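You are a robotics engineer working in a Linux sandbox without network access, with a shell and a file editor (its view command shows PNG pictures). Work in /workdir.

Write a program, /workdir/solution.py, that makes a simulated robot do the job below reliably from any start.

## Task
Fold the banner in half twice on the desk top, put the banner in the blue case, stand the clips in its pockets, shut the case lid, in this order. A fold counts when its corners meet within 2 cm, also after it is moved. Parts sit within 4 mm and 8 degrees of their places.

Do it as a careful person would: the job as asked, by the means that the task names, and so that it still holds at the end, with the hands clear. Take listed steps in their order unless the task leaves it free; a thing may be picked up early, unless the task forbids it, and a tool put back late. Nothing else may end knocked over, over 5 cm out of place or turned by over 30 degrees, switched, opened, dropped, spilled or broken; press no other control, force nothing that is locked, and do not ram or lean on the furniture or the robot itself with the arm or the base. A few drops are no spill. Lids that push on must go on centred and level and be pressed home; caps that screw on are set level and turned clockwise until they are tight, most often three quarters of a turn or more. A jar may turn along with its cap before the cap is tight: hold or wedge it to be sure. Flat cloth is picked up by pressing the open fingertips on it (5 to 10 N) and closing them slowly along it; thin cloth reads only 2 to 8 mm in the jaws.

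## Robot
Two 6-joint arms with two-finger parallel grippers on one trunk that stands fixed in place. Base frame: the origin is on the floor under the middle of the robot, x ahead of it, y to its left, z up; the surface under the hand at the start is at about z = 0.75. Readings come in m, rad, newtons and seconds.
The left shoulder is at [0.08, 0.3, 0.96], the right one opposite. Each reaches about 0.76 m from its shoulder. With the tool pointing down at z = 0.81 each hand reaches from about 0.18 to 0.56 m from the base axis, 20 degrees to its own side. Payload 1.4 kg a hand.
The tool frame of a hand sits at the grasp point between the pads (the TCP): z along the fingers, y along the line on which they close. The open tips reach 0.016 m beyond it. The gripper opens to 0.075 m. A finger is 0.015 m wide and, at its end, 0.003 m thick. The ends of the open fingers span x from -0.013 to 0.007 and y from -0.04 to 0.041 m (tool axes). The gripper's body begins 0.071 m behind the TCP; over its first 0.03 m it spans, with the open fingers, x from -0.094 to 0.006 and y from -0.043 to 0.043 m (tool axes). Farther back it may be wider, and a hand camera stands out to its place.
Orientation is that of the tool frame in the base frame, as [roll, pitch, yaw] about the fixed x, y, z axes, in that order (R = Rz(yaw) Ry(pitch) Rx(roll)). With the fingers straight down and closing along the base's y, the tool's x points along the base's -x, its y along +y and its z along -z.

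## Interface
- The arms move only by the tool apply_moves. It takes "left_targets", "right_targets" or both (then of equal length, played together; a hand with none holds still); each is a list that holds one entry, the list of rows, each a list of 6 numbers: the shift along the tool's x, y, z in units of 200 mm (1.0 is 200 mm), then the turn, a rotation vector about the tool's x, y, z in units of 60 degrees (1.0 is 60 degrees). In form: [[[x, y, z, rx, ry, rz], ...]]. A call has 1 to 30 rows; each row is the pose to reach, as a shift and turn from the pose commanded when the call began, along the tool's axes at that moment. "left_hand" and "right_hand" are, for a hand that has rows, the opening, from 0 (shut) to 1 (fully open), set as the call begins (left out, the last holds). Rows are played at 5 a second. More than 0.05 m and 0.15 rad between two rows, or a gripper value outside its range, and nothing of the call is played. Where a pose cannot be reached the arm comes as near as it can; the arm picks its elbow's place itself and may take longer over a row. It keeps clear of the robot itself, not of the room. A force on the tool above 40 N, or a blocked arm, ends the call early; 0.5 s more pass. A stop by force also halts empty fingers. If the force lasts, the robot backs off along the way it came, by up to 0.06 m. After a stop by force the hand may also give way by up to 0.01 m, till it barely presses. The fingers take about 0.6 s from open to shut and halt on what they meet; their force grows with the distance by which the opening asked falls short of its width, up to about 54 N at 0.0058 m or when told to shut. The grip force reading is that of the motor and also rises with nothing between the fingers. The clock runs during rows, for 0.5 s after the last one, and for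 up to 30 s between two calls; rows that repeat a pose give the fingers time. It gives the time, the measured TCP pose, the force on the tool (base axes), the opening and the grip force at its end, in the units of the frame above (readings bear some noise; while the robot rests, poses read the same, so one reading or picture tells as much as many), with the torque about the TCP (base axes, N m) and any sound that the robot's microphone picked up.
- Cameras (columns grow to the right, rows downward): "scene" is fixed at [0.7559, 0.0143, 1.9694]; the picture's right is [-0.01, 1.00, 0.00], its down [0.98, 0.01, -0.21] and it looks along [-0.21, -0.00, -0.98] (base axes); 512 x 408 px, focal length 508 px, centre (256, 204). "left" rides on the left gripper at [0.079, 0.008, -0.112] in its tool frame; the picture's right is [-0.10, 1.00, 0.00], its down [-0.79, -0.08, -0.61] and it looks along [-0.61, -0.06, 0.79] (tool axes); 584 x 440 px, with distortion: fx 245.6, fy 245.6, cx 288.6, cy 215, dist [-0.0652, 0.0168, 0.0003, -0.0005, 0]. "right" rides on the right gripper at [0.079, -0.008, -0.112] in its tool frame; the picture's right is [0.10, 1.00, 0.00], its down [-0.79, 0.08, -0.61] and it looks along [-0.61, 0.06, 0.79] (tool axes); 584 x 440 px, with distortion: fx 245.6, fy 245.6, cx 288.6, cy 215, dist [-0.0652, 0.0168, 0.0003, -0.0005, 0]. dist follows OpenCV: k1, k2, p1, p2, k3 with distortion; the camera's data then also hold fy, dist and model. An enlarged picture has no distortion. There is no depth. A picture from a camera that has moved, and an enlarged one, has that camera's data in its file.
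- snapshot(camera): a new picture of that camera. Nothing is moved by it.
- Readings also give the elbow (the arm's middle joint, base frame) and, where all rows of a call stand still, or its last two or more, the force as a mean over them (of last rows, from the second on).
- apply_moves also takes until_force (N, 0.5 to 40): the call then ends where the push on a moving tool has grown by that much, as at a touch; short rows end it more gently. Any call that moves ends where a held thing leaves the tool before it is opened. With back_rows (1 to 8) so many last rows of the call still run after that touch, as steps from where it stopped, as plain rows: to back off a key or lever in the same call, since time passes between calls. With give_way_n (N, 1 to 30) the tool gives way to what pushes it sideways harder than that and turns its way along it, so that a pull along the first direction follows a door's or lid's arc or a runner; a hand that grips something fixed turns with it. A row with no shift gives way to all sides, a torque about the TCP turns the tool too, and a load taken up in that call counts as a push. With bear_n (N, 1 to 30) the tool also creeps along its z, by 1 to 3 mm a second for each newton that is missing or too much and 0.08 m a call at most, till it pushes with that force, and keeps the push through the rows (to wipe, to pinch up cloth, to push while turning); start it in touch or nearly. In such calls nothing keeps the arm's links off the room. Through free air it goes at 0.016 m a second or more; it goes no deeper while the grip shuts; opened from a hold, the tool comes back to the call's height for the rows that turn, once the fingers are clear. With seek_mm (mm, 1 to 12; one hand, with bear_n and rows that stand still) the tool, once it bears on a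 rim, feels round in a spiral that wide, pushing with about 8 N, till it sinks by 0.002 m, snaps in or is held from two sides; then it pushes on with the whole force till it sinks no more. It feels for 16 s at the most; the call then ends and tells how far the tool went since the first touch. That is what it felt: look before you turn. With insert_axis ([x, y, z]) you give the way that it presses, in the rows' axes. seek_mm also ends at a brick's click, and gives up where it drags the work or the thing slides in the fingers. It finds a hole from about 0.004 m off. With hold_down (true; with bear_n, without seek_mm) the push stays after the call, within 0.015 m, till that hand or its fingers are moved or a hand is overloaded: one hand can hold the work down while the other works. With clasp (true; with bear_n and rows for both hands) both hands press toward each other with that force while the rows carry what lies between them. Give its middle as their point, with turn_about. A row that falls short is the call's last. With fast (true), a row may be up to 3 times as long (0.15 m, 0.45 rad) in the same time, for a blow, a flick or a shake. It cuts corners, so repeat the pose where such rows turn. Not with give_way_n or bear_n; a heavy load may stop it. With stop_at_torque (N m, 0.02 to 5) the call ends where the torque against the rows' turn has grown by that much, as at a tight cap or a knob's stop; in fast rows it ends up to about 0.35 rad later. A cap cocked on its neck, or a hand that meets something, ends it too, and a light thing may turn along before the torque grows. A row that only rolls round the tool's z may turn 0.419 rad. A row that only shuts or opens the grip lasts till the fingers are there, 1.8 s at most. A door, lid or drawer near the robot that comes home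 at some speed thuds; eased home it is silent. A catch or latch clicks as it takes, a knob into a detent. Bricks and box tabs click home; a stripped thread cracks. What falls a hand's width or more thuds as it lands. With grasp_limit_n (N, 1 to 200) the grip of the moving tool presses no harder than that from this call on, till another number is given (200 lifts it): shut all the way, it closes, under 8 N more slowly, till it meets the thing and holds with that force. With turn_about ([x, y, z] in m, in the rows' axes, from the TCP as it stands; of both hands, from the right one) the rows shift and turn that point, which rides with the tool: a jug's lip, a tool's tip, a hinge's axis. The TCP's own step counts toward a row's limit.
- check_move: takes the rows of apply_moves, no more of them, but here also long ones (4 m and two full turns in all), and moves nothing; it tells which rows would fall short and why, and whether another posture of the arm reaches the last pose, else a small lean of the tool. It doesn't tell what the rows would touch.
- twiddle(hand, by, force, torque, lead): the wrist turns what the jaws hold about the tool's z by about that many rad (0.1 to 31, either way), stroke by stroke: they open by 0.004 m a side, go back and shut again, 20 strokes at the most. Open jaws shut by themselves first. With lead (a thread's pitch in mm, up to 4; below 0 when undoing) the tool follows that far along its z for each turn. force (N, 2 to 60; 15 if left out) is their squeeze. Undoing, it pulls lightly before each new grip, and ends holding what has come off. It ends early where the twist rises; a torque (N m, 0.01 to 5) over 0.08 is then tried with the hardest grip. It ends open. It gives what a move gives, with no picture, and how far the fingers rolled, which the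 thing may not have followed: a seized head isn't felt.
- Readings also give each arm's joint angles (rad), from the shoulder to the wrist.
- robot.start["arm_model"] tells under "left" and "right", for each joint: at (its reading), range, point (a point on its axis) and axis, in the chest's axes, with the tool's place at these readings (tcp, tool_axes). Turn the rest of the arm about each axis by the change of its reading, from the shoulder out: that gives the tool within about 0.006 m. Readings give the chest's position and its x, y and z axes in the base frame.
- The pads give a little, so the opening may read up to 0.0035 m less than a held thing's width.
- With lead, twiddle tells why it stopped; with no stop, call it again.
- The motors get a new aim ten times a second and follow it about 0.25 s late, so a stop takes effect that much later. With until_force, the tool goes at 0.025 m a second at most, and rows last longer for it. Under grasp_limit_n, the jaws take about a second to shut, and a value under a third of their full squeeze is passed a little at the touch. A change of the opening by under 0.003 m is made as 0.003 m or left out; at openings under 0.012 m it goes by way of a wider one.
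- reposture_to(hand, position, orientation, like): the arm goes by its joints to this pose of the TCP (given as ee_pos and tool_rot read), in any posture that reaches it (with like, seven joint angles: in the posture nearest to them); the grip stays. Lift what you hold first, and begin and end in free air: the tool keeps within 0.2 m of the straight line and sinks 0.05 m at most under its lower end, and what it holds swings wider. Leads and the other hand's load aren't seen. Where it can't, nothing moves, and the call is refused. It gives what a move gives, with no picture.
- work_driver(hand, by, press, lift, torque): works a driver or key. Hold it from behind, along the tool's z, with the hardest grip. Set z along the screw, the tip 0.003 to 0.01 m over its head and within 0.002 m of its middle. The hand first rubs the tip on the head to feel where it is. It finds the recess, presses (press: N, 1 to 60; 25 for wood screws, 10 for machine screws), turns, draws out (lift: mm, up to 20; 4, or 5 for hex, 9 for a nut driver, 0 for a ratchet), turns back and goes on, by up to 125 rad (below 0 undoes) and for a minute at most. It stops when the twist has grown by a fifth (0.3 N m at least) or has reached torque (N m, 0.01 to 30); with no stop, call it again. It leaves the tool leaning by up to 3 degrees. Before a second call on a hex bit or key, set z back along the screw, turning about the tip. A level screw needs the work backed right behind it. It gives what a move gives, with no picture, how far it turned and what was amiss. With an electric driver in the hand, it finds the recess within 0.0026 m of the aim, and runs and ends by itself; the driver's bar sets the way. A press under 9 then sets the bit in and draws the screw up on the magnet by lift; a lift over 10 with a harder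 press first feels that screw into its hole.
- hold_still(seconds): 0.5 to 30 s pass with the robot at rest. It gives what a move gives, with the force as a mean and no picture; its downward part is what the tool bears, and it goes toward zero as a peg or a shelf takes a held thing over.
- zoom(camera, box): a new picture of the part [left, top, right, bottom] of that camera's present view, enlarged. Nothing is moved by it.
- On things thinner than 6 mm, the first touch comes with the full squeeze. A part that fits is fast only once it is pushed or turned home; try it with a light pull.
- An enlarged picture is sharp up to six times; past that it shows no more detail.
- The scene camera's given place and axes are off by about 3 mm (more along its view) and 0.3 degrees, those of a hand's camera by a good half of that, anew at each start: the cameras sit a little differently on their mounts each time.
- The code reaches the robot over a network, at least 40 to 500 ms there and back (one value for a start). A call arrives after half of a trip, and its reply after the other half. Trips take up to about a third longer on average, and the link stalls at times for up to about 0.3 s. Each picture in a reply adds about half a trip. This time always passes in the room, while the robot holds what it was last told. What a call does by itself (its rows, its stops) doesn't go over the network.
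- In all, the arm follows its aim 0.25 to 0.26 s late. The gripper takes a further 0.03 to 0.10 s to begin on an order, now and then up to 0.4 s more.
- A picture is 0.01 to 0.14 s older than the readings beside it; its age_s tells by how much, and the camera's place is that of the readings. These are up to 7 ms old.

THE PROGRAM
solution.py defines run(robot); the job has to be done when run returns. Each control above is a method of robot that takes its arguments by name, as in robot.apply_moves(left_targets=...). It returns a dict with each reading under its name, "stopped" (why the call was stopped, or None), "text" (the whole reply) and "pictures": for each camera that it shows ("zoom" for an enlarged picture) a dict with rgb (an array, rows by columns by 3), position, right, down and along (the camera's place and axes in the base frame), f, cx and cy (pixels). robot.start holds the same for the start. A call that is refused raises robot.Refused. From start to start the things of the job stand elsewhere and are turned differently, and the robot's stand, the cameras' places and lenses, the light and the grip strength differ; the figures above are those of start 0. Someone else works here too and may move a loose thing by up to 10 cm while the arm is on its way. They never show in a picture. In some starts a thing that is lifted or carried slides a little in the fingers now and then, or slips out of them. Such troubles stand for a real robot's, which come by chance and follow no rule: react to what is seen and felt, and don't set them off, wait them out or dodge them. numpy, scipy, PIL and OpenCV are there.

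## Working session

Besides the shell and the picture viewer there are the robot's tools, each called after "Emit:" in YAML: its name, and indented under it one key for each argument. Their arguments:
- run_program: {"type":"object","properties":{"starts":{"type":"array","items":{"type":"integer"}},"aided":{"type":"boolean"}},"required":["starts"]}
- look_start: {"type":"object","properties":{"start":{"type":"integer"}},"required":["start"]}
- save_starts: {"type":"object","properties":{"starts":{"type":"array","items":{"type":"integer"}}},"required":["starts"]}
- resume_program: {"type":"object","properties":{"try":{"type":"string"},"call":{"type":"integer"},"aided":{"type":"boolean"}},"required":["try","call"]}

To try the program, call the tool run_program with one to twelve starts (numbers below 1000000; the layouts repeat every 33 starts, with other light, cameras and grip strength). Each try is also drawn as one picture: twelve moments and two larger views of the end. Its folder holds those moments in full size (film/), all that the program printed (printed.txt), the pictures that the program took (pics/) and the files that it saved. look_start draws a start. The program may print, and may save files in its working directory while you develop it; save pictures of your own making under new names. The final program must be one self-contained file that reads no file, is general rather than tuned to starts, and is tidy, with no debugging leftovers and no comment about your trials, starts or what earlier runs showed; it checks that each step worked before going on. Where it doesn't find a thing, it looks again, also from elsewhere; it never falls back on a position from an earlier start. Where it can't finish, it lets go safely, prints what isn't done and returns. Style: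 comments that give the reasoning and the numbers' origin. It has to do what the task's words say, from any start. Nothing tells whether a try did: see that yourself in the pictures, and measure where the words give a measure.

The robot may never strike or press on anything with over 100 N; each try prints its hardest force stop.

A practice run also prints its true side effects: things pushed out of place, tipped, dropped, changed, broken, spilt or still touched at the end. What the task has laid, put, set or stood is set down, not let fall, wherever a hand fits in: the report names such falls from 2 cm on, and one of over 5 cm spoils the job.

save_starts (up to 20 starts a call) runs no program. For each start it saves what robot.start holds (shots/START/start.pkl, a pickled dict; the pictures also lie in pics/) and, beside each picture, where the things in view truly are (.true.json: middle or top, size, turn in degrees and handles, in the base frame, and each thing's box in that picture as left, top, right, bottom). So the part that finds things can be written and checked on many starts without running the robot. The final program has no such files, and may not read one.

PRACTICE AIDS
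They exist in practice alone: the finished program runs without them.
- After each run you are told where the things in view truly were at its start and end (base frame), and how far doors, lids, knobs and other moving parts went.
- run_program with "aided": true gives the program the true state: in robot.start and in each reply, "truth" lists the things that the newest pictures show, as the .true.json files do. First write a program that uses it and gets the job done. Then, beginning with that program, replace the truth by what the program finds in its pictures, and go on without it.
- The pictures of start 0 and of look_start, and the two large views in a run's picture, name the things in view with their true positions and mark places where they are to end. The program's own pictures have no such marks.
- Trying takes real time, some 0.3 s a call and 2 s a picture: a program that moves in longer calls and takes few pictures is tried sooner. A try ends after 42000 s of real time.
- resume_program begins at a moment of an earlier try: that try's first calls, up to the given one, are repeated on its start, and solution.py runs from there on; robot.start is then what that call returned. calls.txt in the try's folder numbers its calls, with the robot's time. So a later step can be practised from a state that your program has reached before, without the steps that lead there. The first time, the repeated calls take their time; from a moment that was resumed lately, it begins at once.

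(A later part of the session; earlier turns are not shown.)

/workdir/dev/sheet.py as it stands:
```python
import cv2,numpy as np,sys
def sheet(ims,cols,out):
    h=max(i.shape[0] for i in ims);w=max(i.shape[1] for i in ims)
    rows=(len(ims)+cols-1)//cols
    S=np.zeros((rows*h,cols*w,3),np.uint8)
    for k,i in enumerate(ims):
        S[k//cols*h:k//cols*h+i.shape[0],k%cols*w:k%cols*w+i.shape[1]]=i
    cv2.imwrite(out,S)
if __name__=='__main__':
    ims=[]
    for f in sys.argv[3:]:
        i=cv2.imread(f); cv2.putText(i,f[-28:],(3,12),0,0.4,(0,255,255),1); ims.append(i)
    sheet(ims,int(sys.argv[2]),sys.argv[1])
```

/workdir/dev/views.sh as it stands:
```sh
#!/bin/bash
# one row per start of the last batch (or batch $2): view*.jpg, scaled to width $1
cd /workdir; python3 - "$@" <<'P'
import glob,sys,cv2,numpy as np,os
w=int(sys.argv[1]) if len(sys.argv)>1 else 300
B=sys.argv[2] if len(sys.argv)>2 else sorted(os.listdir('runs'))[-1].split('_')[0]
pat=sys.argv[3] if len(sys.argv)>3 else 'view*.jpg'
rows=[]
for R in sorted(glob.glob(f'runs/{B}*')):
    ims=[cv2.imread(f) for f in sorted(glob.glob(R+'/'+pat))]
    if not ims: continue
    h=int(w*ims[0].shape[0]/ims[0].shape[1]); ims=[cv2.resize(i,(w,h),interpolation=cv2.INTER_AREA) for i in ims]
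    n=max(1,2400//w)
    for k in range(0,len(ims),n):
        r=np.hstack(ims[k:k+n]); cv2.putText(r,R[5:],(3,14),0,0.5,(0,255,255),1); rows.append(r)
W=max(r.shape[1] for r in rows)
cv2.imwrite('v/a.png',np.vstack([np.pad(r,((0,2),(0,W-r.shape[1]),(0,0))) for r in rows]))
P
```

Emit:
run_program:
  starts: [0,2,4,7,8,13,15,17,22,25,27,30]
  aided: true

```text
start 0: the program ran to its end; ended at 258 s after 147 calls; force stops 0; side effects: none; picture: runs/016_start0/film.png
truly, at the start (base frame, m): banner middle [0.558, 0.104, 0.769], its own corners [[0.41, 0.13, 0.774], [0.492, 0.093, 0.751], [0.665, 0.091, 0.751], [0.648, 0.201, 0.751]], 28% lying open; desk top top [0.535, 0.01, 0.75], turned -90.0 degrees; banner case top [0.466, -0.315, 0.754], turned -90.0 degrees; orange banner clip middle [0.506, 0.49, 0.765], turned -175.0 degrees; orange banner clip middle [0.563, 0.251, 0.765], turned 34.0 degrees; orange banner clip middle [0.606, 0.327, 0.765], turned -106.0 degrees; orange banner clip middle [0.433, 0.323, 0.765], turned -97.0 degrees; case lid middle [0.601, -0.315, 0.924], turned to 105.0 degrees (shut 0.0, open 105.0); blue case middle [0.435, -0.315, 0.772], turned -90.0 degrees
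truly, at the end (base frame, m): banner middle [0.447, -0.04, 0.757], its own corners [[0.424, -0.113, 0.772], [0.349, 0.017, 0.754], [0.406, -0.137, 0.751], [0.408, -0.125, 0.754]], 27% lying open; desk top top [0.535, 0.01, 0.75], turned -90.0 degrees; banner case top [0.466, -0.315, 0.754], turned -90.0 degrees; orange banner clip middle [0.506, 0.49, 0.765], turned -175.0 degrees; orange banner clip middle [0.434, 0.558, 0.765], turned 34.0 degrees; orange banner clip middle [0.352, 0.474, 0.765], turned -150.0 degrees; orange banner clip middle [0.349, 0.551, 0.765], turned -139.0 degrees; case lid middle [0.601, -0.315, 0.924], turned to 105.0 degrees (shut 0.0, open 105.0); blue case middle [0.435, -0.315, 0.772], turned -90.0 degrees
truly, parts that move: case lid turns from 0 (shut) to 105 (open) degrees: 105 at the start, 105 to 105 on the way, 105 at the end; right cable flap turns from 0 (shut) to 100 (open) degrees: -0 at the start, -0 to -0 on the way, -0 at the end

start 2: the program ran to its end; ended at 200 s after 114 calls; force stops 0; side effects: none; picture: runs/016_start2/film.png
truly, at the start (base frame, m): banner middle [0.403, 0.177, 0.772], its own corners [[0.264, 0.204, 0.766], [0.35, 0.17, 0.751], [0.477, 0.211, 0.751], [0.357, 0.166, 0.805]], 22% lying open; desk top top [0.485, 0.06, 0.75], turned -90.0 degrees; banner case top [0.416, -0.265, 0.754], turned -90.0 degrees; orange banner clip middle [0.333, 0.458, 0.765], turned 155.0 degrees; orange banner clip middle [0.248, 0.49, 0.765], turned 132.0 degrees; orange banner clip middle [0.393, 0.419, 0.765], turned -73.0 degrees; orange banner clip middle [0.65, 0.471, 0.765], turned 80.0 degrees; case lid middle [0.551, -0.265, 0.924], turned to 105.0 degrees (shut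 0.0, open 105.0); blue case middle [0.385, -0.265, 0.772], turned -90.0 degrees; sheet of paper middle [0.37, 0.872, 0.75], its own corners [[0.483, 1.015, 0.75], [0.273, 1.026, 0.75], [0.257, 0.729, 0.75], [0.467, 0.718, 0.75]], 100% lying open; sheet of paper middle [0.455, 0.903, 0.751], its own corners [[0.61, 0.809, 0.75], [0.596, 1.018, 0.75], [0.3, 0.997, 0.751], [0.314, 0.788, 0.751]], 100% lying open
truly, at the end (base frame, m): banner middle [0.402, 0.018, 0.758], its own corners [[0.35, -0.019, 0.766], [0.319, 0.083, 0.751], [0.341, -0.064, 0.751], [0.364, -0.052, 0.755]], 25% lying open; desk top top [0.485, 0.06, 0.75], turned -90.0 degrees; banner case top [0.416, -0.265, 0.754], turned -90.0 degrees; orange banner clip middle [0.333, 0.458, 0.765], turned 155.0 degrees; orange banner clip middle [0.248, 0.49, 0.765], turned 132.0 degrees; orange banner clip middle [0.393, 0.419, 0.765], turned -73.0 degrees; orange banner clip middle [0.65, 0.471, 0.765], turned 80.0 degrees; case lid middle [0.551, -0.265, 0.924], turned to 105.0 degrees (shut 0.0, open 105.0); blue case middle [0.385, -0.265, 0.772], turned -90.0 degrees; place card middle [0.3, -0.79, 0.751], turned -85.0 degrees
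truly, parts that move: case lid turns from 0 (shut) to 105 (open) degrees: 105 at the start, 105 to 105 on the way, 105 at the end; right cable flap turns from 0 (shut) to 100 (open) degrees: -0 at the start, -0 to -0 on the way, -0 at the end

start 4: the program ran to its end; ended at 287 s after 189 calls; force stops 0; side effects: none; picture: runs/016_start4/film.png
truly, at the start (base frame, m): banner middle [0.518, 0.002, 0.77], its own corners [[0.384, 0.037, 0.776], [0.457, -0.007, 0.75], [0.636, -0.019, 0.751], [0.621, 0.103, 0.752]], 25% lying open; desk top top [0.585, -0.14, 0.75], turned -90.0 degrees; banner case top [0.516, -0.465, 0.754], turned -90.0 degrees; orange banner clip middle [0.538, 0.104, 0.765], turned 60.0 degrees; orange banner clip middle [0.405, 0.137, 0.765], turned 7.0 degrees; orange banner clip middle [0.371, 0.272, 0.765], turned 7.0 degrees; orange banner clip middle [0.447, 0.213, 0.765], turned -106.0 degrees; case lid middle [0.651, -0.465, 0.924], turned to 105.0 degrees (shut 0.0, open 105.0); blue case middle [0.485, -0.465, 0.772], turned -90.0 degrees; sheet of paper middle [0.47, 0.672, 0.75], its own corners [[0.583, 0.815, 0.75], [0.373, 0.826, 0.75], [0.357, 0.529, 0.75], [0.567, 0.518, 0.75]], 100% lying open; sheet of paper middle [0.555, 0.703, 0.751], its own corners [[0.71, 0.609, 0.75], [0.696, 0.818, 0.75], [0.4, 0.797, 0.751], [0.414, 0.588, 0.751]], 100% lying open
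truly, at the end (base frame, m): banner middle [0.521, -0.043, 0.753], its own corners [[0.461, 0.163, 0.751], [0.476, 0.149, 0.752], [0.47, -0.238, 0.759], [0.437, -0.237, 0.753]], 51% lying open; desk top top [0.585, -0.14, 0.75], turned -90.0 degrees; banner case top [0.516, -0.465, 0.754], turned -90.0 degrees; orange banner clip middle [0.599, 0.319, 0.765], turned -176.0 degrees; orange banner clip middle [0.516, 0.318, 0.765], turned 3.0 degrees; orange banner clip middle [0.371, 0.272, 0.765], turned 7.0 degrees; orange banner clip middle [0.435, 0.315, 0.765], turned 5.0 degrees; case lid middle [0.651, -0.465, 0.924], turned to 105.0 degrees (shut 0.0, open 105.0); blue case middle [0.485, -0.465, 0.772], turned -90.0 degrees; sheet of paper middle [0.47, 0.672, 0.75], its own corners [[0.583, 0.815, 0.75], [0.373, 0.826, 0.75], [0.357, 0.529, 0.75], [0.567, 0.518, 0.75]], 100% lying open
truly, parts that move: case lid turns from 0 (shut) to 105 (open) degrees: 105 at the start, 105 to 105 on the way, 105 at the end; right cable flap turns from 0 (shut) to 100 (open) degrees: -0 at the start, -0 to -0 on the way, -0 at the end

start 7: the program ran to its end; ended at 168 s after 97 calls; force stops 0; side effects: banner is still touched; picture: runs/016_start7/film.png
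truly, at the start (base frame, m): banner middle [0.59, 0.12, 0.768], its own corners [[0.455, 0.172, 0.764], [0.521, 0.113, 0.752], [0.703, 0.124, 0.751], [0.7, 0.203, 0.751]], 29% lying open; desk top top [0.535, 0.01, 0.75], turned -90.0 degrees; banner case top [0.466, -0.315, 0.754], turned -90.0 degrees; orange banner clip middle [0.304, 0.394, 0.765], turned 3.0 degrees; orange banner clip middle [0.606, 0.417, 0.765], turned -67.0 degrees; orange banner clip middle [0.298, 0.315, 0.765], turned -77.0 degrees; orange banner clip middle [0.426, 0.386, 0.765], turned 152.0 degrees; case lid middle [0.601, -0.315, 0.924], turned to 105.0 degrees (shut 0.0, open 105.0); blue case middle [0.435, -0.315, 0.772], turned -90.0 degrees
truly, at the end (base frame, m): banner middle [0.466, 0.109, 0.753], its own corners [[0.339, 0.322, 0.752], [0.56, 0.288, 0.757], [0.545, -0.105, 0.756], [0.352, -0.059, 0.772]], 84% lying open; desk top top [0.535, 0.01, 0.75], turned -90.0 degrees; banner case top [0.466, -0.315, 0.754], turned -90.0 degrees; orange banner clip middle [0.36, 0.474, 0.765], turned 32.0 degrees; orange banner clip middle [0.606, 0.417, 0.765], turned -67.0 degrees; orange banner clip middle [0.439, 0.482, 0.765], turned 27.0 degrees; orange banner clip middle [0.426, 0.386, 0.765], turned 152.0 degrees; case lid middle [0.601, -0.315, 0.924], turned to 105.0 degrees (shut 0.0, open 105.0); blue case middle [0.435, -0.315, 0.772], turned -90.0 degrees
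truly, parts that move: case lid turns from 0 (shut) to 105 (open) degrees: 105 at the start, 105 to 105 on the way, 105 at the end; right cable flap turns from 0 (shut) to 100 (open) degrees: -0 at the start, -0 to -0 on the way, -0 at the end

start 8: the program ran to its end; ended at 258 s after 170 calls; force stops 0; side effects: none; picture: runs/016_start8/film.png
truly, at the start (base frame, m): banner middle [0.443, 0.125, 0.774], its own corners [[0.339, 0.218, 0.768], [0.391, 0.145, 0.75], [0.534, 0.04, 0.751], [0.414, 0.158, 0.793]], 21% lying open; desk top top [0.535, 0.01, 0.75], turned -90.0 degrees; banner case top [0.466, -0.315, 0.754], turned -90.0 degrees; orange banner clip middle [0.317, 0.184, 0.765], turned 7.0 degrees; orange banner clip middle [0.586, 0.309, 0.765], turned -144.0 degrees; orange banner clip middle [0.576, 0.23, 0.765], turned 54.0 degrees; orange banner clip middle [0.39, 0.281, 0.765], turned -67.0 degrees; case lid middle [0.601, -0.315, 0.924], turned to 105.0 degrees (shut 0.0, open 105.0); blue case middle [0.435, -0.315, 0.772], turned -90.0 degrees
truly, at the end (base frame, m): banner middle [0.47, 0.089, 0.752], its own corners [[0.349, 0.303, 0.751], [0.539, 0.266, 0.752], [0.514, -0.098, 0.751], [0.352, -0.082, 0.751]], 80% lying open; desk top top [0.535, 0.01, 0.75], turned -90.0 degrees; banner case top [0.466, -0.315, 0.754], turned -90.0 degrees; orange banner clip middle [0.359, 0.544, 0.765], turned 41.0 degrees; orange banner clip middle [0.349, 0.46, 0.765], turned -152.0 degrees; orange banner clip middle [0.512, 0.469, 0.765], turned 21.0 degrees; orange banner clip middle [0.44, 0.47, 0.765], turned 25.0 degrees; case lid middle [0.601, -0.315, 0.924], turned to 105.0 degrees (shut 0.0,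 open 105.0); blue case middle [0.435, -0.315, 0.772], turned -90.0 degrees
truly, parts that move: case lid turns from 0 (shut) to 105 (open) degrees: 105 at the start, 105 to 105 on the way, 105 at the end; right cable flap turns from 0 (shut) to 100 (open) degrees: -0 at the start, -0 to -0 on the way, -0 at the end

start 13: the program ran to its end; ended at 219 s after 123 calls; force stops 0; side effects: none; picture: runs/016_start13/film.png
truly, at the start (base frame, m): banner middle [0.577, 0.269, 0.772], its own corners [[0.463, 0.358, 0.768], [0.511, 0.295, 0.751], [0.641, 0.271, 0.751], [0.55, 0.27, 0.801]], 23% lying open; desk top top [0.535, 0.21, 0.75], turned -90.0 degrees; banner case top [0.466, -0.115, 0.754], turned -90.0 degrees; orange banner clip middle [0.415, 0.672, 0.765], turned 101.0 degrees; orange banner clip middle [0.465, 0.528, 0.765], turned 62.0 degrees; orange banner clip middle [0.305, 0.642, 0.765], turned 136.0 degrees; orange banner clip middle [0.424, 0.595, 0.765], turned -1.0 degrees; case lid middle [0.601, -0.115, 0.924], turned to 105.0 degrees (shut 0.0, open 105.0); blue case middle [0.435, -0.115, 0.772], turned -90.0 degrees; place card middle [0.35, -0.64, 0.751], turned -85.0 degrees
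truly, at the end (base frame, m): banner middle [0.362, 0.453, 0.759], its own corners [[0.341, 0.265, 0.751], [0.417, 0.271, 0.756], [0.333, 0.624, 0.751], [0.404, 0.57, 0.757]], 43% lying open; desk top top [0.535, 0.21, 0.75], turned -90.0 degrees; banner case top [0.466, -0.115, 0.754], turned -90.0 degrees; orange banner clip middle [0.415, 0.672, 0.765], turned 101.0 degrees; orange banner clip middle [0.343, 0.76, 0.765], turned 59.0 degrees; orange banner clip middle [0.305, 0.642, 0.765], turned 136.0 degrees; orange banner clip middle [0.5, 0.67, 0.765], turned 41.0 degrees; case lid middle [0.601, -0.115, 0.924], turned to 105.0 degrees (shut 0.0, open 105.0); place card middle [0.35, -0.64, 0.751], turned -85.0 degrees
truly, parts that move: case lid turns from 0 (shut) to 105 (open) degrees: 105 at the start, 105 to 105 on the way, 105 at the end; right cable flap turns from 0 (shut) to 100 (open) degrees: -0 at the start, -0 to -0 on the way, -0 at the end

start 15: the program ran to its end; ended at 194 s after 116 calls; force stops 0; side effects: none; picture: runs/016_start15/film.png
truly, at the start (base frame, m): banner middle [0.528, 0.272, 0.769], its own corners [[0.409, 0.361, 0.765], [0.458, 0.282, 0.752], [0.611, 0.252, 0.751], [0.631, 0.302, 0.751]], 26% lying open; desk top top [0.535, 0.16, 0.75], turned -90.0 degrees; banner case top [0.466, -0.165, 0.754], turned -90.0 degrees; orange banner clip middle [0.519, 0.491, 0.765], turned -46.0 degrees; orange banner clip middle [0.35, 0.499, 0.765], turned 120.0 degrees; orange banner clip middle [0.652, 0.567, 0.765], turned -68.0 degrees; orange banner clip middle [0.354, 0.616, 0.765], turned 48.0 degrees; case lid middle [0.601, -0.165, 0.924], turned to 105.0 degrees (shut 0.0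, open 105.0); blue case middle [0.435, -0.165, 0.772], turned -90.0 degrees; place card middle [0.35, -0.69, 0.751], turned -85.0 degrees; sheet of paper middle [0.42, 0.972, 0.75], its own corners [[0.533, 1.115, 0.75], [0.323, 1.126, 0.75], [0.307, 0.829, 0.75], [0.517, 0.818, 0.75]], 100% lying open
truly, at the end (base frame, m): banner middle [0.536, 0.303, 0.754], its own corners [[0.59, 0.053, 0.751], [0.387, 0.244, 0.767], [0.559, 0.539, 0.758], [0.398, 0.394, 0.751]], 57% lying open; desk top top [0.535, 0.16, 0.75], turned -90.0 degrees; banner case top [0.466, -0.165, 0.754], turned -90.0 degrees; orange banner clip middle [0.536, 0.502, 0.762], turned -44.0 degrees; orange banner clip middle [0.419, 0.576, 0.762], turned 8.0 degrees; orange banner clip middle [0.652, 0.567, 0.765], turned -68.0 degrees; orange banner clip middle [0.354, 0.617, 0.765], turned 49.0 degrees; case lid middle [0.601, -0.165, 0.924], turned to 105.0 degrees (shut 0.0, open 105.0); place card middle [0.35, -0.69, 0.751], turned -85.0 degrees
truly, parts that move: case lid turns from 0 (shut) to 105 (open) degrees: 105 at the start, 105 to 105 on the way, 105 at the end; right cable flap turns from 0 (shut) to 100 (open) degrees: -0 at the start, -0 to -0 on the way, -0 at the end

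start 17: the program ran to its end; ended at 190 s after 111 calls; force stops 0; side effects: banner is still touched; picture: runs/016_start17/film.png
truly, at the start (base frame, m): banner middle [0.473, -0.062, 0.767], its own corners [[0.359, 0.042, 0.765], [0.396, -0.042, 0.752], [0.55, -0.094, 0.751], [0.605, 0.002, 0.751]], 32% lying open; desk top top [0.535, -0.19, 0.75], turned -90.0 degrees; banner case top [0.466, -0.515, 0.754], turned -90.0 degrees; orange banner clip middle [0.312, 0.105, 0.765], turned 25.0 degrees; orange banner clip middle [0.349, 0.289, 0.765], turned 149.0 degrees; orange banner clip middle [0.544, 0.289, 0.765], turned 135.0 degrees; orange banner clip middle [0.513, 0.181, 0.765], turned 71.0 degrees; case lid middle [0.601, -0.515, 0.924], turned to 105.0 degrees (shut 0.0, open 105.0); blue case middle [0.435, -0.515, 0.772], turned -90.0 degrees; sheet of paper middle [0.42, 0.622, 0.75], its own corners [[0.533, 0.765, 0.75], [0.323, 0.776, 0.75], [0.307, 0.479, 0.75], [0.517, 0.468, 0.75]], 100% lying open; sheet of paper middle [0.505, 0.653, 0.751], its own corners [[0.66, 0.559, 0.75], [0.646, 0.768, 0.75], [0.35, 0.747, 0.751], [0.364, 0.538, 0.751]], 100% lying open; wipes canister middle [0.795, 0.492, 0.963], turned 57.0 degrees
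truly, at the end (base frame, m): banner middle [0.483, -0.13, 0.755], its own corners [[0.563, -0.32, 0.784], [0.356, -0.276, 0.778], [0.397, 0.091, 0.751], [0.551, 0.041, 0.751]], 77% lying open; desk top top [0.535, -0.19, 0.75], turned -90.0 degrees; banner case top [0.477, -0.509, 0.754], turned -94.0 degrees; orange banner clip middle [0.408, 0.357, 0.765], turned 8.0 degrees; orange banner clip middle [0.349, 0.289, 0.765], turned 149.0 degrees; orange banner clip middle [0.544, 0.289, 0.765], turned 135.0 degrees; orange banner clip middle [0.444, 0.273, 0.765], turned -6.0 degrees; case lid middle [0.612, -0.517, 0.924], turned to 105.0 degrees (shut 0.0, open 105.0); blue case middle [0.446, -0.507, 0.772], turned -94.0 degrees; right cable flap middle [0.842, 0.051, 0.752], turned to -0.0 degrees (shut 0.0, open 100.0)
truly, parts that move: case lid turns from 0 (shut) to 105 (open) degrees: 105 at the start, 97.1 to 105 on the way, 105 at the end; right cable flap turns from 0 (shut) to 100 (open) degrees: -0 at the start, -0 to -0 on the way, -0 at the end

start 22: the program ran to its end; ended at 285 s after 167 calls; force stops 0; side effects: none; picture: runs/016_start22/film.png
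truly, at the start (base frame, m): banner middle [0.576, 0.241, 0.776], its own corners [[0.449, 0.252, 0.764], [0.527, 0.222, 0.751], [0.679, 0.235, 0.751], [0.529, 0.251, 0.796]], 20% lying open; desk top top [0.585, 0.11, 0.75], turned -90.0 degrees; banner case top [0.516, -0.215, 0.754], turned -90.0 degrees; orange banner clip middle [0.548, 0.368, 0.765], turned -28.0 degrees; orange banner clip middle [0.51, 0.431, 0.765], turned 24.0 degrees; orange banner clip middle [0.391, 0.423, 0.765], turned 112.0 degrees; orange banner clip middle [0.683, 0.386, 0.765], turned 155.0 degrees; case lid middle [0.651, -0.215, 0.924], turned to 105.0 degrees (shut 0.0, open 105.0); blue case middle [0.485, -0.215, 0.772], turned -90.0 degrees; sheet of paper middle [0.47, 0.922, 0.75], its own corners [[0.583, 1.065, 0.75], [0.373, 1.076, 0.75], [0.357, 0.779, 0.75], [0.567, 0.768, 0.75]], 100% lying open
truly, at the end (base frame, m): banner middle [0.592, 0.232, 0.755], its own corners [[0.596, 0.012, 0.756], [0.466, 0.158, 0.771], [0.623, 0.449, 0.779], [0.474, 0.299, 0.774]], 44% lying open; desk top top [0.585, 0.11, 0.75], turned -90.0 degrees; banner case top [0.516, -0.215, 0.754], turned -90.0 degrees; orange banner clip middle [0.421, 0.659, 0.765], turned 46.0 degrees; orange banner clip middle [0.409, 0.569, 0.765], turned 41.0 degrees; orange banner clip middle [0.489, 0.566, 0.765], turned -147.0 degrees; orange banner clip middle [0.566, 0.57, 0.765], turned -151.0 degrees; case lid middle [0.651, -0.215, 0.924], turned to 105.0 degrees (shut 0.0, open 105.0); place card middle [0.4, -0.74, 0.751], turned -85.0 degrees
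truly, parts that move: case lid turns from 0 (shut) to 105 (open) degrees: 105 at the start, 105 to 105 on the way, 105 at the end; right cable flap turns from 0 (shut) to 100 (open) degrees: -0 at the start, -0 to -0 on the way, -0 at the end

start 25: the program ran to its end; ended at 331 s after 191 calls; force stops 0; side effects: none; picture: runs/016_start25/film.png
truly, at the start (base frame, m): banner middle [0.464, 0.173, 0.767], its own corners [[0.341, 0.253, 0.765], [0.407, 0.184, 0.752], [0.567, 0.149, 0.751], [0.47, 0.186, 0.788]], 28% lying open; desk top top [0.485, 0.06, 0.75], turned -90.0 degrees; banner case top [0.416, -0.265, 0.754], turned -90.0 degrees; orange banner clip middle [0.309, 0.467, 0.765], turned 144.0 degrees; orange banner clip middle [0.372, 0.279, 0.765], turned -51.0 degrees; orange banner clip middle [0.502, 0.327, 0.765], turned -53.0 degrees; orange banner clip middle [0.52, 0.458, 0.765], turned 37.0 degrees; case lid middle [0.551, -0.265, 0.924], turned to 105.0 degrees (shut 0.0, open 105.0); blue case middle [0.385, -0.265, 0.772], turned -90.0 degrees; sheet of paper middle [0.37, 0.872, 0.75], its own corners [[0.483, 1.015, 0.75], [0.273, 1.026, 0.75], [0.257, 0.729, 0.75], [0.467, 0.718, 0.75]], 100% lying open; sheet of paper middle [0.455, 0.903, 0.751], its own corners [[0.61, 0.809, 0.75], [0.596, 1.018, 0.75], [0.3, 0.997, 0.751], [0.314, 0.788, 0.751]], 100% lying open
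truly, at the end (base frame, m): banner middle [0.497, 0.173, 0.758], its own corners [[0.519, 0.389, 0.76], [0.357, 0.272, 0.751], [0.522, -0.023, 0.751], [0.5, 0.094, 0.75]], 56% lying open; desk top top [0.485, 0.06, 0.75], turned -90.0 degrees; banner case top [0.416, -0.265, 0.754], turned -90.0 degrees; orange banner clip middle [0.309, 0.467, 0.765], turned 144.0 degrees; orange banner clip middle [0.31, 0.612, 0.765], turned -38.0 degrees; orange banner clip middle [0.434, 0.537, 0.765], turned 32.0 degrees; orange banner clip middle [0.351, 0.535, 0.765], turned 38.0 degrees; case lid middle [0.551, -0.265, 0.924], turned to 105.0 degrees (shut 0.0, open 105.0); blue case middle [0.385, -0.265, 0.772], turned -90.0 degrees; place card middle [0.3, -0.79, 0.751], turned -85.0 degrees
truly, parts that move: case lid turns from 0 (shut) to 105 (open) degrees: 105 at the start, 105 to 105 on the way, 105 at the end; right cable flap turns from 0 (shut) to 100 (open) degrees: -0 at the start, -0 to -0 on the way, -0 at the end

start 27: the program ran to its end; ended at 238 s after 142 calls; force stops 0; side effects: none; picture: runs/016_start27/film.png
truly, at the start (base frame, m): banner middle [0.563, 0.274, 0.77], its own corners [[0.438, 0.376, 0.759], [0.487, 0.284, 0.751], [0.655, 0.285, 0.751], [0.553, 0.265, 0.789]], 27% lying open; desk top top [0.535, 0.11, 0.75], turned -90.0 degrees; banner case top [0.466, -0.215, 0.754], turned -90.0 degrees; orange banner clip middle [0.49, 0.479, 0.765], turned 125.0 degrees; orange banner clip middle [0.493, 0.385, 0.765], turned 171.0 degrees; orange banner clip middle [0.493, 0.564, 0.765], turned 92.0 degrees; orange banner clip middle [0.571, 0.589, 0.765], turned -45.0 degrees; case lid middle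 [0.601, -0.215, 0.924], turned to 105.0 degrees (shut 0.0, open 105.0); blue case middle [0.435, -0.215, 0.772], turned -90.0 degrees; sheet of paper middle [0.42, 0.922, 0.75], its own corners [[0.533, 1.065, 0.75], [0.323, 1.076, 0.75], [0.307, 0.779, 0.75], [0.517, 0.768, 0.75]], 100% lying open
truly, at the end (base frame, m): banner middle [0.53, 0.203, 0.755], its own corners [[0.393, 0.37, 0.751], [0.553, 0.405, 0.755], [0.531, 0.022, 0.754], [0.499, 0.011, 0.751]], 57% lying open; desk top top [0.535, 0.11, 0.75], turned -90.0 degrees; banner case top [0.466, -0.215, 0.754], turned -90.0 degrees; orange banner clip middle [0.359, 0.578, 0.765], turned -136.0 degrees; orange banner clip middle [0.352, 0.657, 0.765], turned -130.0 degrees; orange banner clip middle [0.493, 0.564, 0.765], turned 92.0 degrees; orange banner clip middle [0.571, 0.589, 0.765], turned -45.0 degrees; case lid middle [0.601, -0.215, 0.924], turned to 105.0 degrees (shut 0.0, open 105.0); place card middle [0.35, -0.74, 0.751], turned -85.0 degrees
truly, parts that move: case lid turns from 0 (shut) to 105 (open) degrees: 105 at the start, 105 to 105 on the way, 105 at the end; right cable flap turns from 0 (shut) to 100 (open) degrees: -0 at the start, -0 to -0 on the way, -0 at the end

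start 30: the program ran to its end; ended at 291 s after 180 calls; force stops 0; side effects: none; picture: runs/016_start30/film.png
truly, at the start (base frame, m): banner middle [0.505, 0.109, 0.769], its own corners [[0.4, 0.203, 0.773], [0.45, 0.14, 0.752], [0.576, 0.075, 0.751], [0.565, 0.1, 0.764]], 28% lying open; desk top top [0.535, 0.01, 0.75], turned -90.0 degrees; banner case top [0.466, -0.315, 0.754], turned -90.0 degrees; orange banner clip middle [0.544, 0.331, 0.765], turned -73.0 degrees; orange banner clip middle [0.561, 0.44, 0.765], turned 48.0 degrees; orange banner clip middle [0.614, 0.36, 0.765], turned 107.0 degrees; orange banner clip middle [0.297, 0.228, 0.765], turned -171.0 degrees; case lid middle [0.601, -0.315, 0.924], turned to 105.0 degrees (shut 0.0, open 105.0); blue case middle [0.435, -0.315, 0.772], turned -90.0 degrees; sheet of paper middle [0.42, 0.822, 0.75], its own corners [[0.533, 0.965, 0.75], [0.323, 0.976, 0.75], [0.307, 0.679, 0.75], [0.517, 0.668, 0.75]], 100% lying open; sheet of paper middle [0.505, 0.853, 0.751], its own corners [[0.66, 0.759, 0.75], [0.646, 0.968, 0.75], [0.35, 0.947, 0.751], [0.364, 0.738, 0.751]], 100% lying open
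truly, at the end (base frame, m): banner middle [0.526, 0.105, 0.756], its own corners [[0.558, -0.097, 0.751], [0.431, -0.096, 0.759], [0.429, 0.294, 0.75], [0.555, 0.29, 0.759]], 65% lying open; desk top top [0.535, 0.01, 0.75], turned -90.0 degrees; banner case top [0.466, -0.315, 0.754], turned -90.0 degrees; orange banner clip middle [0.444, 0.484, 0.765], turned 25.0 degrees; orange banner clip middle [0.561, 0.44, 0.765], turned 48.0 degrees; orange banner clip middle [0.352, 0.472, 0.765], turned 121.0 degrees; orange banner clip middle [0.361, 0.561, 0.765], turned -142.0 degrees; case lid middle [0.601, -0.315, 0.924], turned to 105.0 degrees (shut 0.0, open 105.0); blue case middle [0.435, -0.315, 0.772], turned -90.0 degrees
truly, parts that move: case lid turns from 0 (shut) to 105 (open) degrees: 105 at the start, 105 to 105 on the way, 105 at the end; right cable flap turns from 0 (shut) to 100 (open) degrees: -0 at the start, -0 to -0 on the way, -0 at the end; canister flap turns from 0 (shut) to 130 (open) degrees: -0 at the start, -0 to -0 on the way, -0 at the end; earbud case lid turns from 0 (shut) to 100 (open) degrees: -0 at the start, -0 to -0 on the way, -0 at the end
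```

```bash
cd /workdir; dev/views.sh 200 016; for s in 0 2 4 7 8 13 15 17 22 25 27 30; do echo "== $s: $(grep -E 'ROUND|taut|tail|FOLD|STOW|Trace|STOP|TIGHT|pinch|Error' runs/016_start$s/log.txt | sed -E 's/^\[[^]]*\] //; s/pinch (.) .* ([0-9.]+)$/\1\2/; s/ROUND (.).* (.).*/| \1\2/; s/tail \[.*\]/tail/; s/(taut [0-9]+).*/\1/; s/STOP.*(left the|force|block).*/STOP\1/' | tr '\n' ' ')"; done
```

```text
== 0: | dF l0.0018 tail 428 r0.0018 taut 476 | eT l0.0022 r0.0024 taut 351 l0.0018 r0.002 taut 363 FOLD1 [-9,9,7] [-1,16,2] l0.002 FOLD2 [[27,-24,14],[-48,106,-4],[9,-48,-7],[11,-36,-4]] 
== 2: | dF l0.0016 tail 406 r0.0019 taut 471 | eT l0.0019 r0.0019 taut 344 l0.0019 r0.0022 taut 352 FOLD1 [-24,18,5] [25,11,5] l0.0019 FOLD2 [[6,-6,10],[-25,96,-5],[-3,-51,-5],[20,-39,-1]] 
== 4: | dF l0.0016 tail 334 r0.0132 taut 379 | eT l0.0019 r0.0022 taut 327 | dF l0.0 | dF l0.0019 tail 399 r0.0019 taut 477 | eT l0.0019 r0.0022 taut 368 l0.0019 r0.0016 taut 385 FOLD1 [-15,14,-1] [-33,1,-6] 
== 7: | dF l0.002 tail 387 r0.002 taut 491 | eT l0.0023 r0.0017 taut 389 l0.0 r0.002 
== 8: | dF l0.0017 tail 302 | dF l0.0017 tail 435 r0.0003 | dF l0.002 tail 364 r0.002 taut 469 | eT l0.002 r0.002 taut 356 | eF l0.0 r0.002 | eF STOPleft the l0.0 r0.002 
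== 13: | dF l0.0082 tail 244 | dF l0.0024 tail 376 | dF l0.002 tail 374 r0.0024 taut 388 | eT | dF l0.002 tail 348 | dF STOPleft the l0.0 
== 15: | dF l0.0022 tail 266 | dF l0.0021 tail 323 | dF l0.0021 tail 384 | dF l0.0021 tail 409 r0.0016 taut 517 | eT | dF l0.0 
== 17: | dF l0.002 tail 401 STOPleft the r0.0 | dF l0.0018 tail 410 r0.0024 taut 411 | eT l0.002 r0.0028 taut 326 l0.0 r0.002 
== 22: | dF l0.003 tail 332 | dF l0.0 | dF l0.0023 tail 391 | dF l0.0023 tail 377 r0.0023 taut 386 | eT l0.0 r0.002 | dF l0.0017 tail 420 r0.0023 taut 461 
== 25: | dF l0.012 tail 401 r0.0017 taut 430 | eT l0.0019 r0.0024 taut 297 | dF l0.0019 tail 392 r0.0029 taut 418 | eT l0.0019 r0.0019 taut 355 | eF l0.0017 r0.0022 taut 359 | dF l0.0022 tail 389 r0.0019 taut 410 
== 27: | dF l0.0026 tail 397 r0.0019 taut 415 | eT l0.0026 r0.0022 taut 374 | eF STOPleft the l0.0 r0.0022 | dF STOPleft the l0.0 | dF l0.0035 tail 336 r0.0022 taut 358 | eT l0.0 r0.0019 
== 30: | dF l0.0018 tail 398 r0.0 | dF l0.002 tail 407 r0.0018 taut 457 | eT l0.0021 r0.0022 taut 383 | dF STOPleft the l0.0 | dF l0.0027 tail 393 r0.0015 taut 462 | eT l0.002 r0.0018 taut 389 
```

View /workdir/v/a.png

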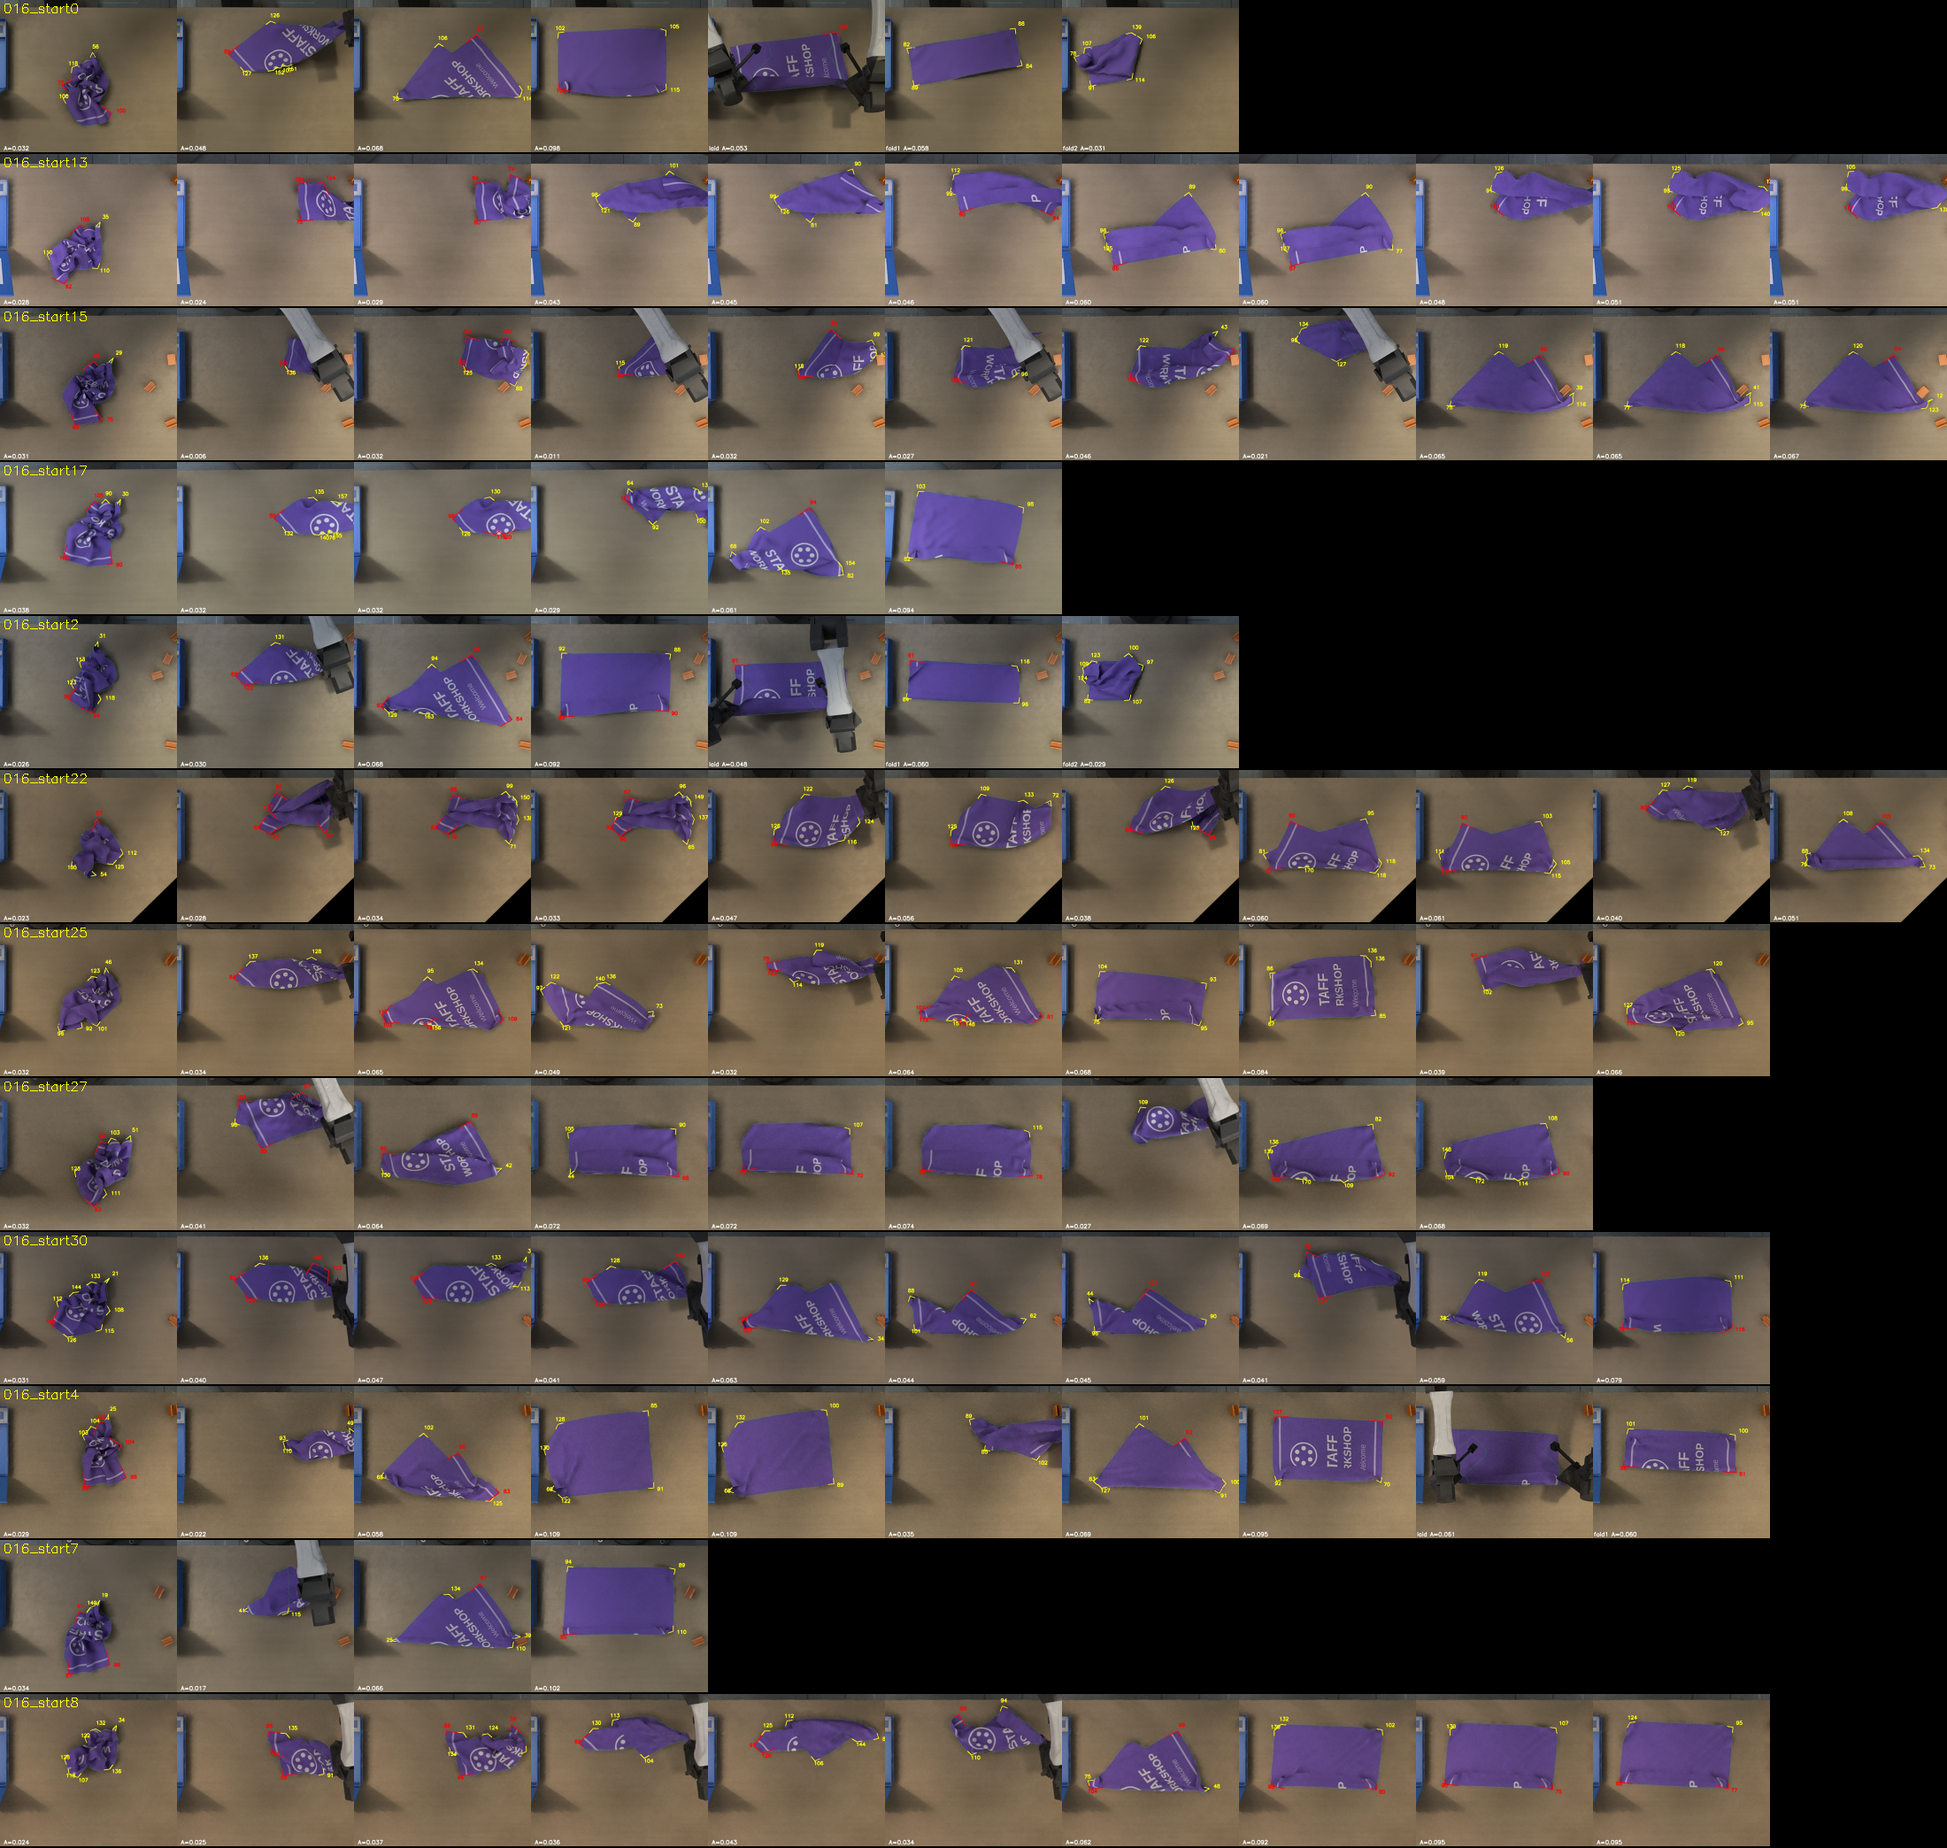

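```bash
cd /workdir
for s in 0 2 4 7 8 13 15 17 22 25 27 30; do grep -E 'pinch l' runs/016_start$s/log.txt | sed -E "s/^\[[^]]*\] pinch/$s/" ; done | awk '$NF<0.001{print "FAIL",$0} $NF>=0.001{print "ok",$0}' | sort | grep -E "FAIL|yaw [2-6][0-9] " | cut -c1-80; grep -E 'pinch r' runs/016_start*/log.txt | awk '$NF<0.001' | cut -c1-120
```

```text
FAIL 13 l [339,287] yaw 27 [-2,-1,1] [-4,3,1] 0.0
FAIL 15 l [551,521] yaw -35 [9,9,13] [9,9,-3] 0.0
FAIL 17 l [417,79] yaw 33 [0,2,-4] [0,3,-4] 0.0
FAIL 22 l [481,343] yaw 63 [-1,1,-4] [-3,3,-4] 0.0
FAIL 22 l [484,215] yaw 13 [-1,0,-3] [-1,6,-4] 0.0
FAIL 27 l [424,366] yaw 54 [-1,1,-1] [-4,4,-1] 0.0
FAIL 27 l [438,403] yaw 39 [0,2,0] [-2,5,-1] 0.0
FAIL 27 l [570,404] yaw -41 [1,1,2] [2,1,2] 0.0
FAIL 30 l [564,285] yaw 25 [0,0,-5] [4,-2,-5] 0.0
FAIL 4 l [393,50] yaw 52 [1,2,-4] [1,2,-4] 0.0
FAIL 7 l [353,305] yaw 35 [-2,-2,-2] [-6,3,-2] 0.0
FAIL 8 l [375,282] yaw 48 [-2,-1,-2] [-4,2,-2] 0.0
FAIL 8 l [380,293] yaw 44 [-1,0,-2] [-4,3,-3] 0.0
ok 0 l [358,261] yaw 35 [-3,0,-3] [2,-7,-3] 0.0018
ok 13 l [447,463] yaw 45 [0,-1,4] [-4,5,3] 0.0024
ok 15 l [456,299] yaw 48 [0,2,-5] [-1,4,-5] 0.0021
ok 2 l [338,328] yaw 37 [-2,-1,1] [4,-10,1] 0.0019
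ok 22 l [413,489] yaw 63 [0,0,-3] [1,2,-4] 0.0023
ok 25 l [364,297] yaw 64 [-2,2,-4] [-5,1,-4] 0.0019
ok 25 l [414,353] yaw 37 [-3,1,-4] [1,-1,-4] 0.0017
ok 25 l [522,275] yaw 50 [1,1,-4] [1,4,-4] 0.0019
ok 27 l [470,360] yaw 67 [0,-1,-1] [-1,0,-2] 0.0026
ok 30 l [433,235] yaw 69 [-1,1,-5] [0,1,-5] 0.002
ok 30 l [626,389] yaw 69 [-2,-1,-2] [5,6,-3] 0.0021
ok 4 l [390,53] yaw 47 [0,1,-4] [-1,2,-4] 0.0019
ok 4 l [430,147] yaw 44 [1,1,-5] [0,2,-5] 0.0019
runs/016_start17/log.txt:[90.2|399] pinch r [441,-25] yaw -5 [0,-1,1] [1,-3,1] 0.0
runs/016_start30/log.txt:[106.9|509] pinch r [410,26] yaw -9 [3,-2,1] [4,-3,1] 0.0
runs/016_start8/log.txt:[147.7|750] pinch r [410,-13] yaw 1 [1,0,1] [2,2,1] 0.0003
```

```bash
cd /workdir; tail -22 runs/016_start0/log.txt | cut -c1-150 | grep -v checkp; python3 dev/sheet.py v/a.png 4 $(ls runs/016_start0/pics/*_left.png runs/016_start0/pics/*_right.png | sort | tail -12); python3 - <<'P'
import cv2
a=cv2.imread('/workdir/v/a.png'); cv2.imwrite('/workdir/v/a.png',cv2.resize(a,None,fx=0.75,fy=0.75,interpolation=cv2.INTER_AREA))
P
```

```text
[195.7|1133] pinch l [358,261] yaw 35 [-3,0,-3] [2,-7,-3] 0.0018
[195.7|1133] pinch r [369,-96] yaw -44 [1,-1,1] [7,7,1] 0.002
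[202.2|1186] taut 363 385
[202.2|1190]    hang corners-left [[2,2,1],[3,-2,-27],[8,-38,-24],[0,-35,-2]]
[206.8|1226]    shaken corners-left [[2,2,1],[1,-2,-27],[8,-38,-24],[0,-35,-2]]
[212.7|1278]   ban laid [[582,297,109],[343,262,1],[401,-137,1],[557,-67,83]] 0.69 114 [265,403,190,366]
[220.2|1353] tips l [380,238,12]
[220.2|1359] tips r [426,-103,5]
[220.2|1359]   ban down [[404,255,25],[344,260,1],[394,-142,1],[420,-106,1]] 0.48 31 [65,405,44,362]
[228.0|1402]   ban fold1 [[331,268,8],[340,259,1],[406,-136,1],[405,-120,3]] 0.5 18 [15,400,16,395]
[228.0|1402] FOLD1 [-9,9,7] [-1,16,2]
[228.0|1404]   ban  [[331,268,8],[340,259,1],[406,-136,1],[405,-120,3]] 0.5 18 [15,400,16,395]
[228.0|1404] fold2 (np.float64(-0.4), 'left', -1.3938664664851768, np.float64(0.0), np.float64(0.4))
[241.3|1484] pinch l [392,260] yaw -80 [1,3,-2] [4,4,-2] 0.002
[241.3|1487]   ban lifted [[367,270,23],[343,265,1],[406,-136,1],[405,-119,3]] 0.48 51 [33,406,17,391]
[249.6|1544]   ban down [[440,-97,25],[349,17,4],[406,-137,1],[408,-125,4]] 0.26 50 [147,164,13,47]
[257.0|1574]   ban fold2 [[424,-113,22],[349,17,4],[406,-137,1],[408,-125,4]] 0.27 51 [151,164,13,27]
[257.0|1574] FOLD2 [[27,-24,14],[-48,106,-4],[9,-48,-7],[11,-36,-4]]
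```

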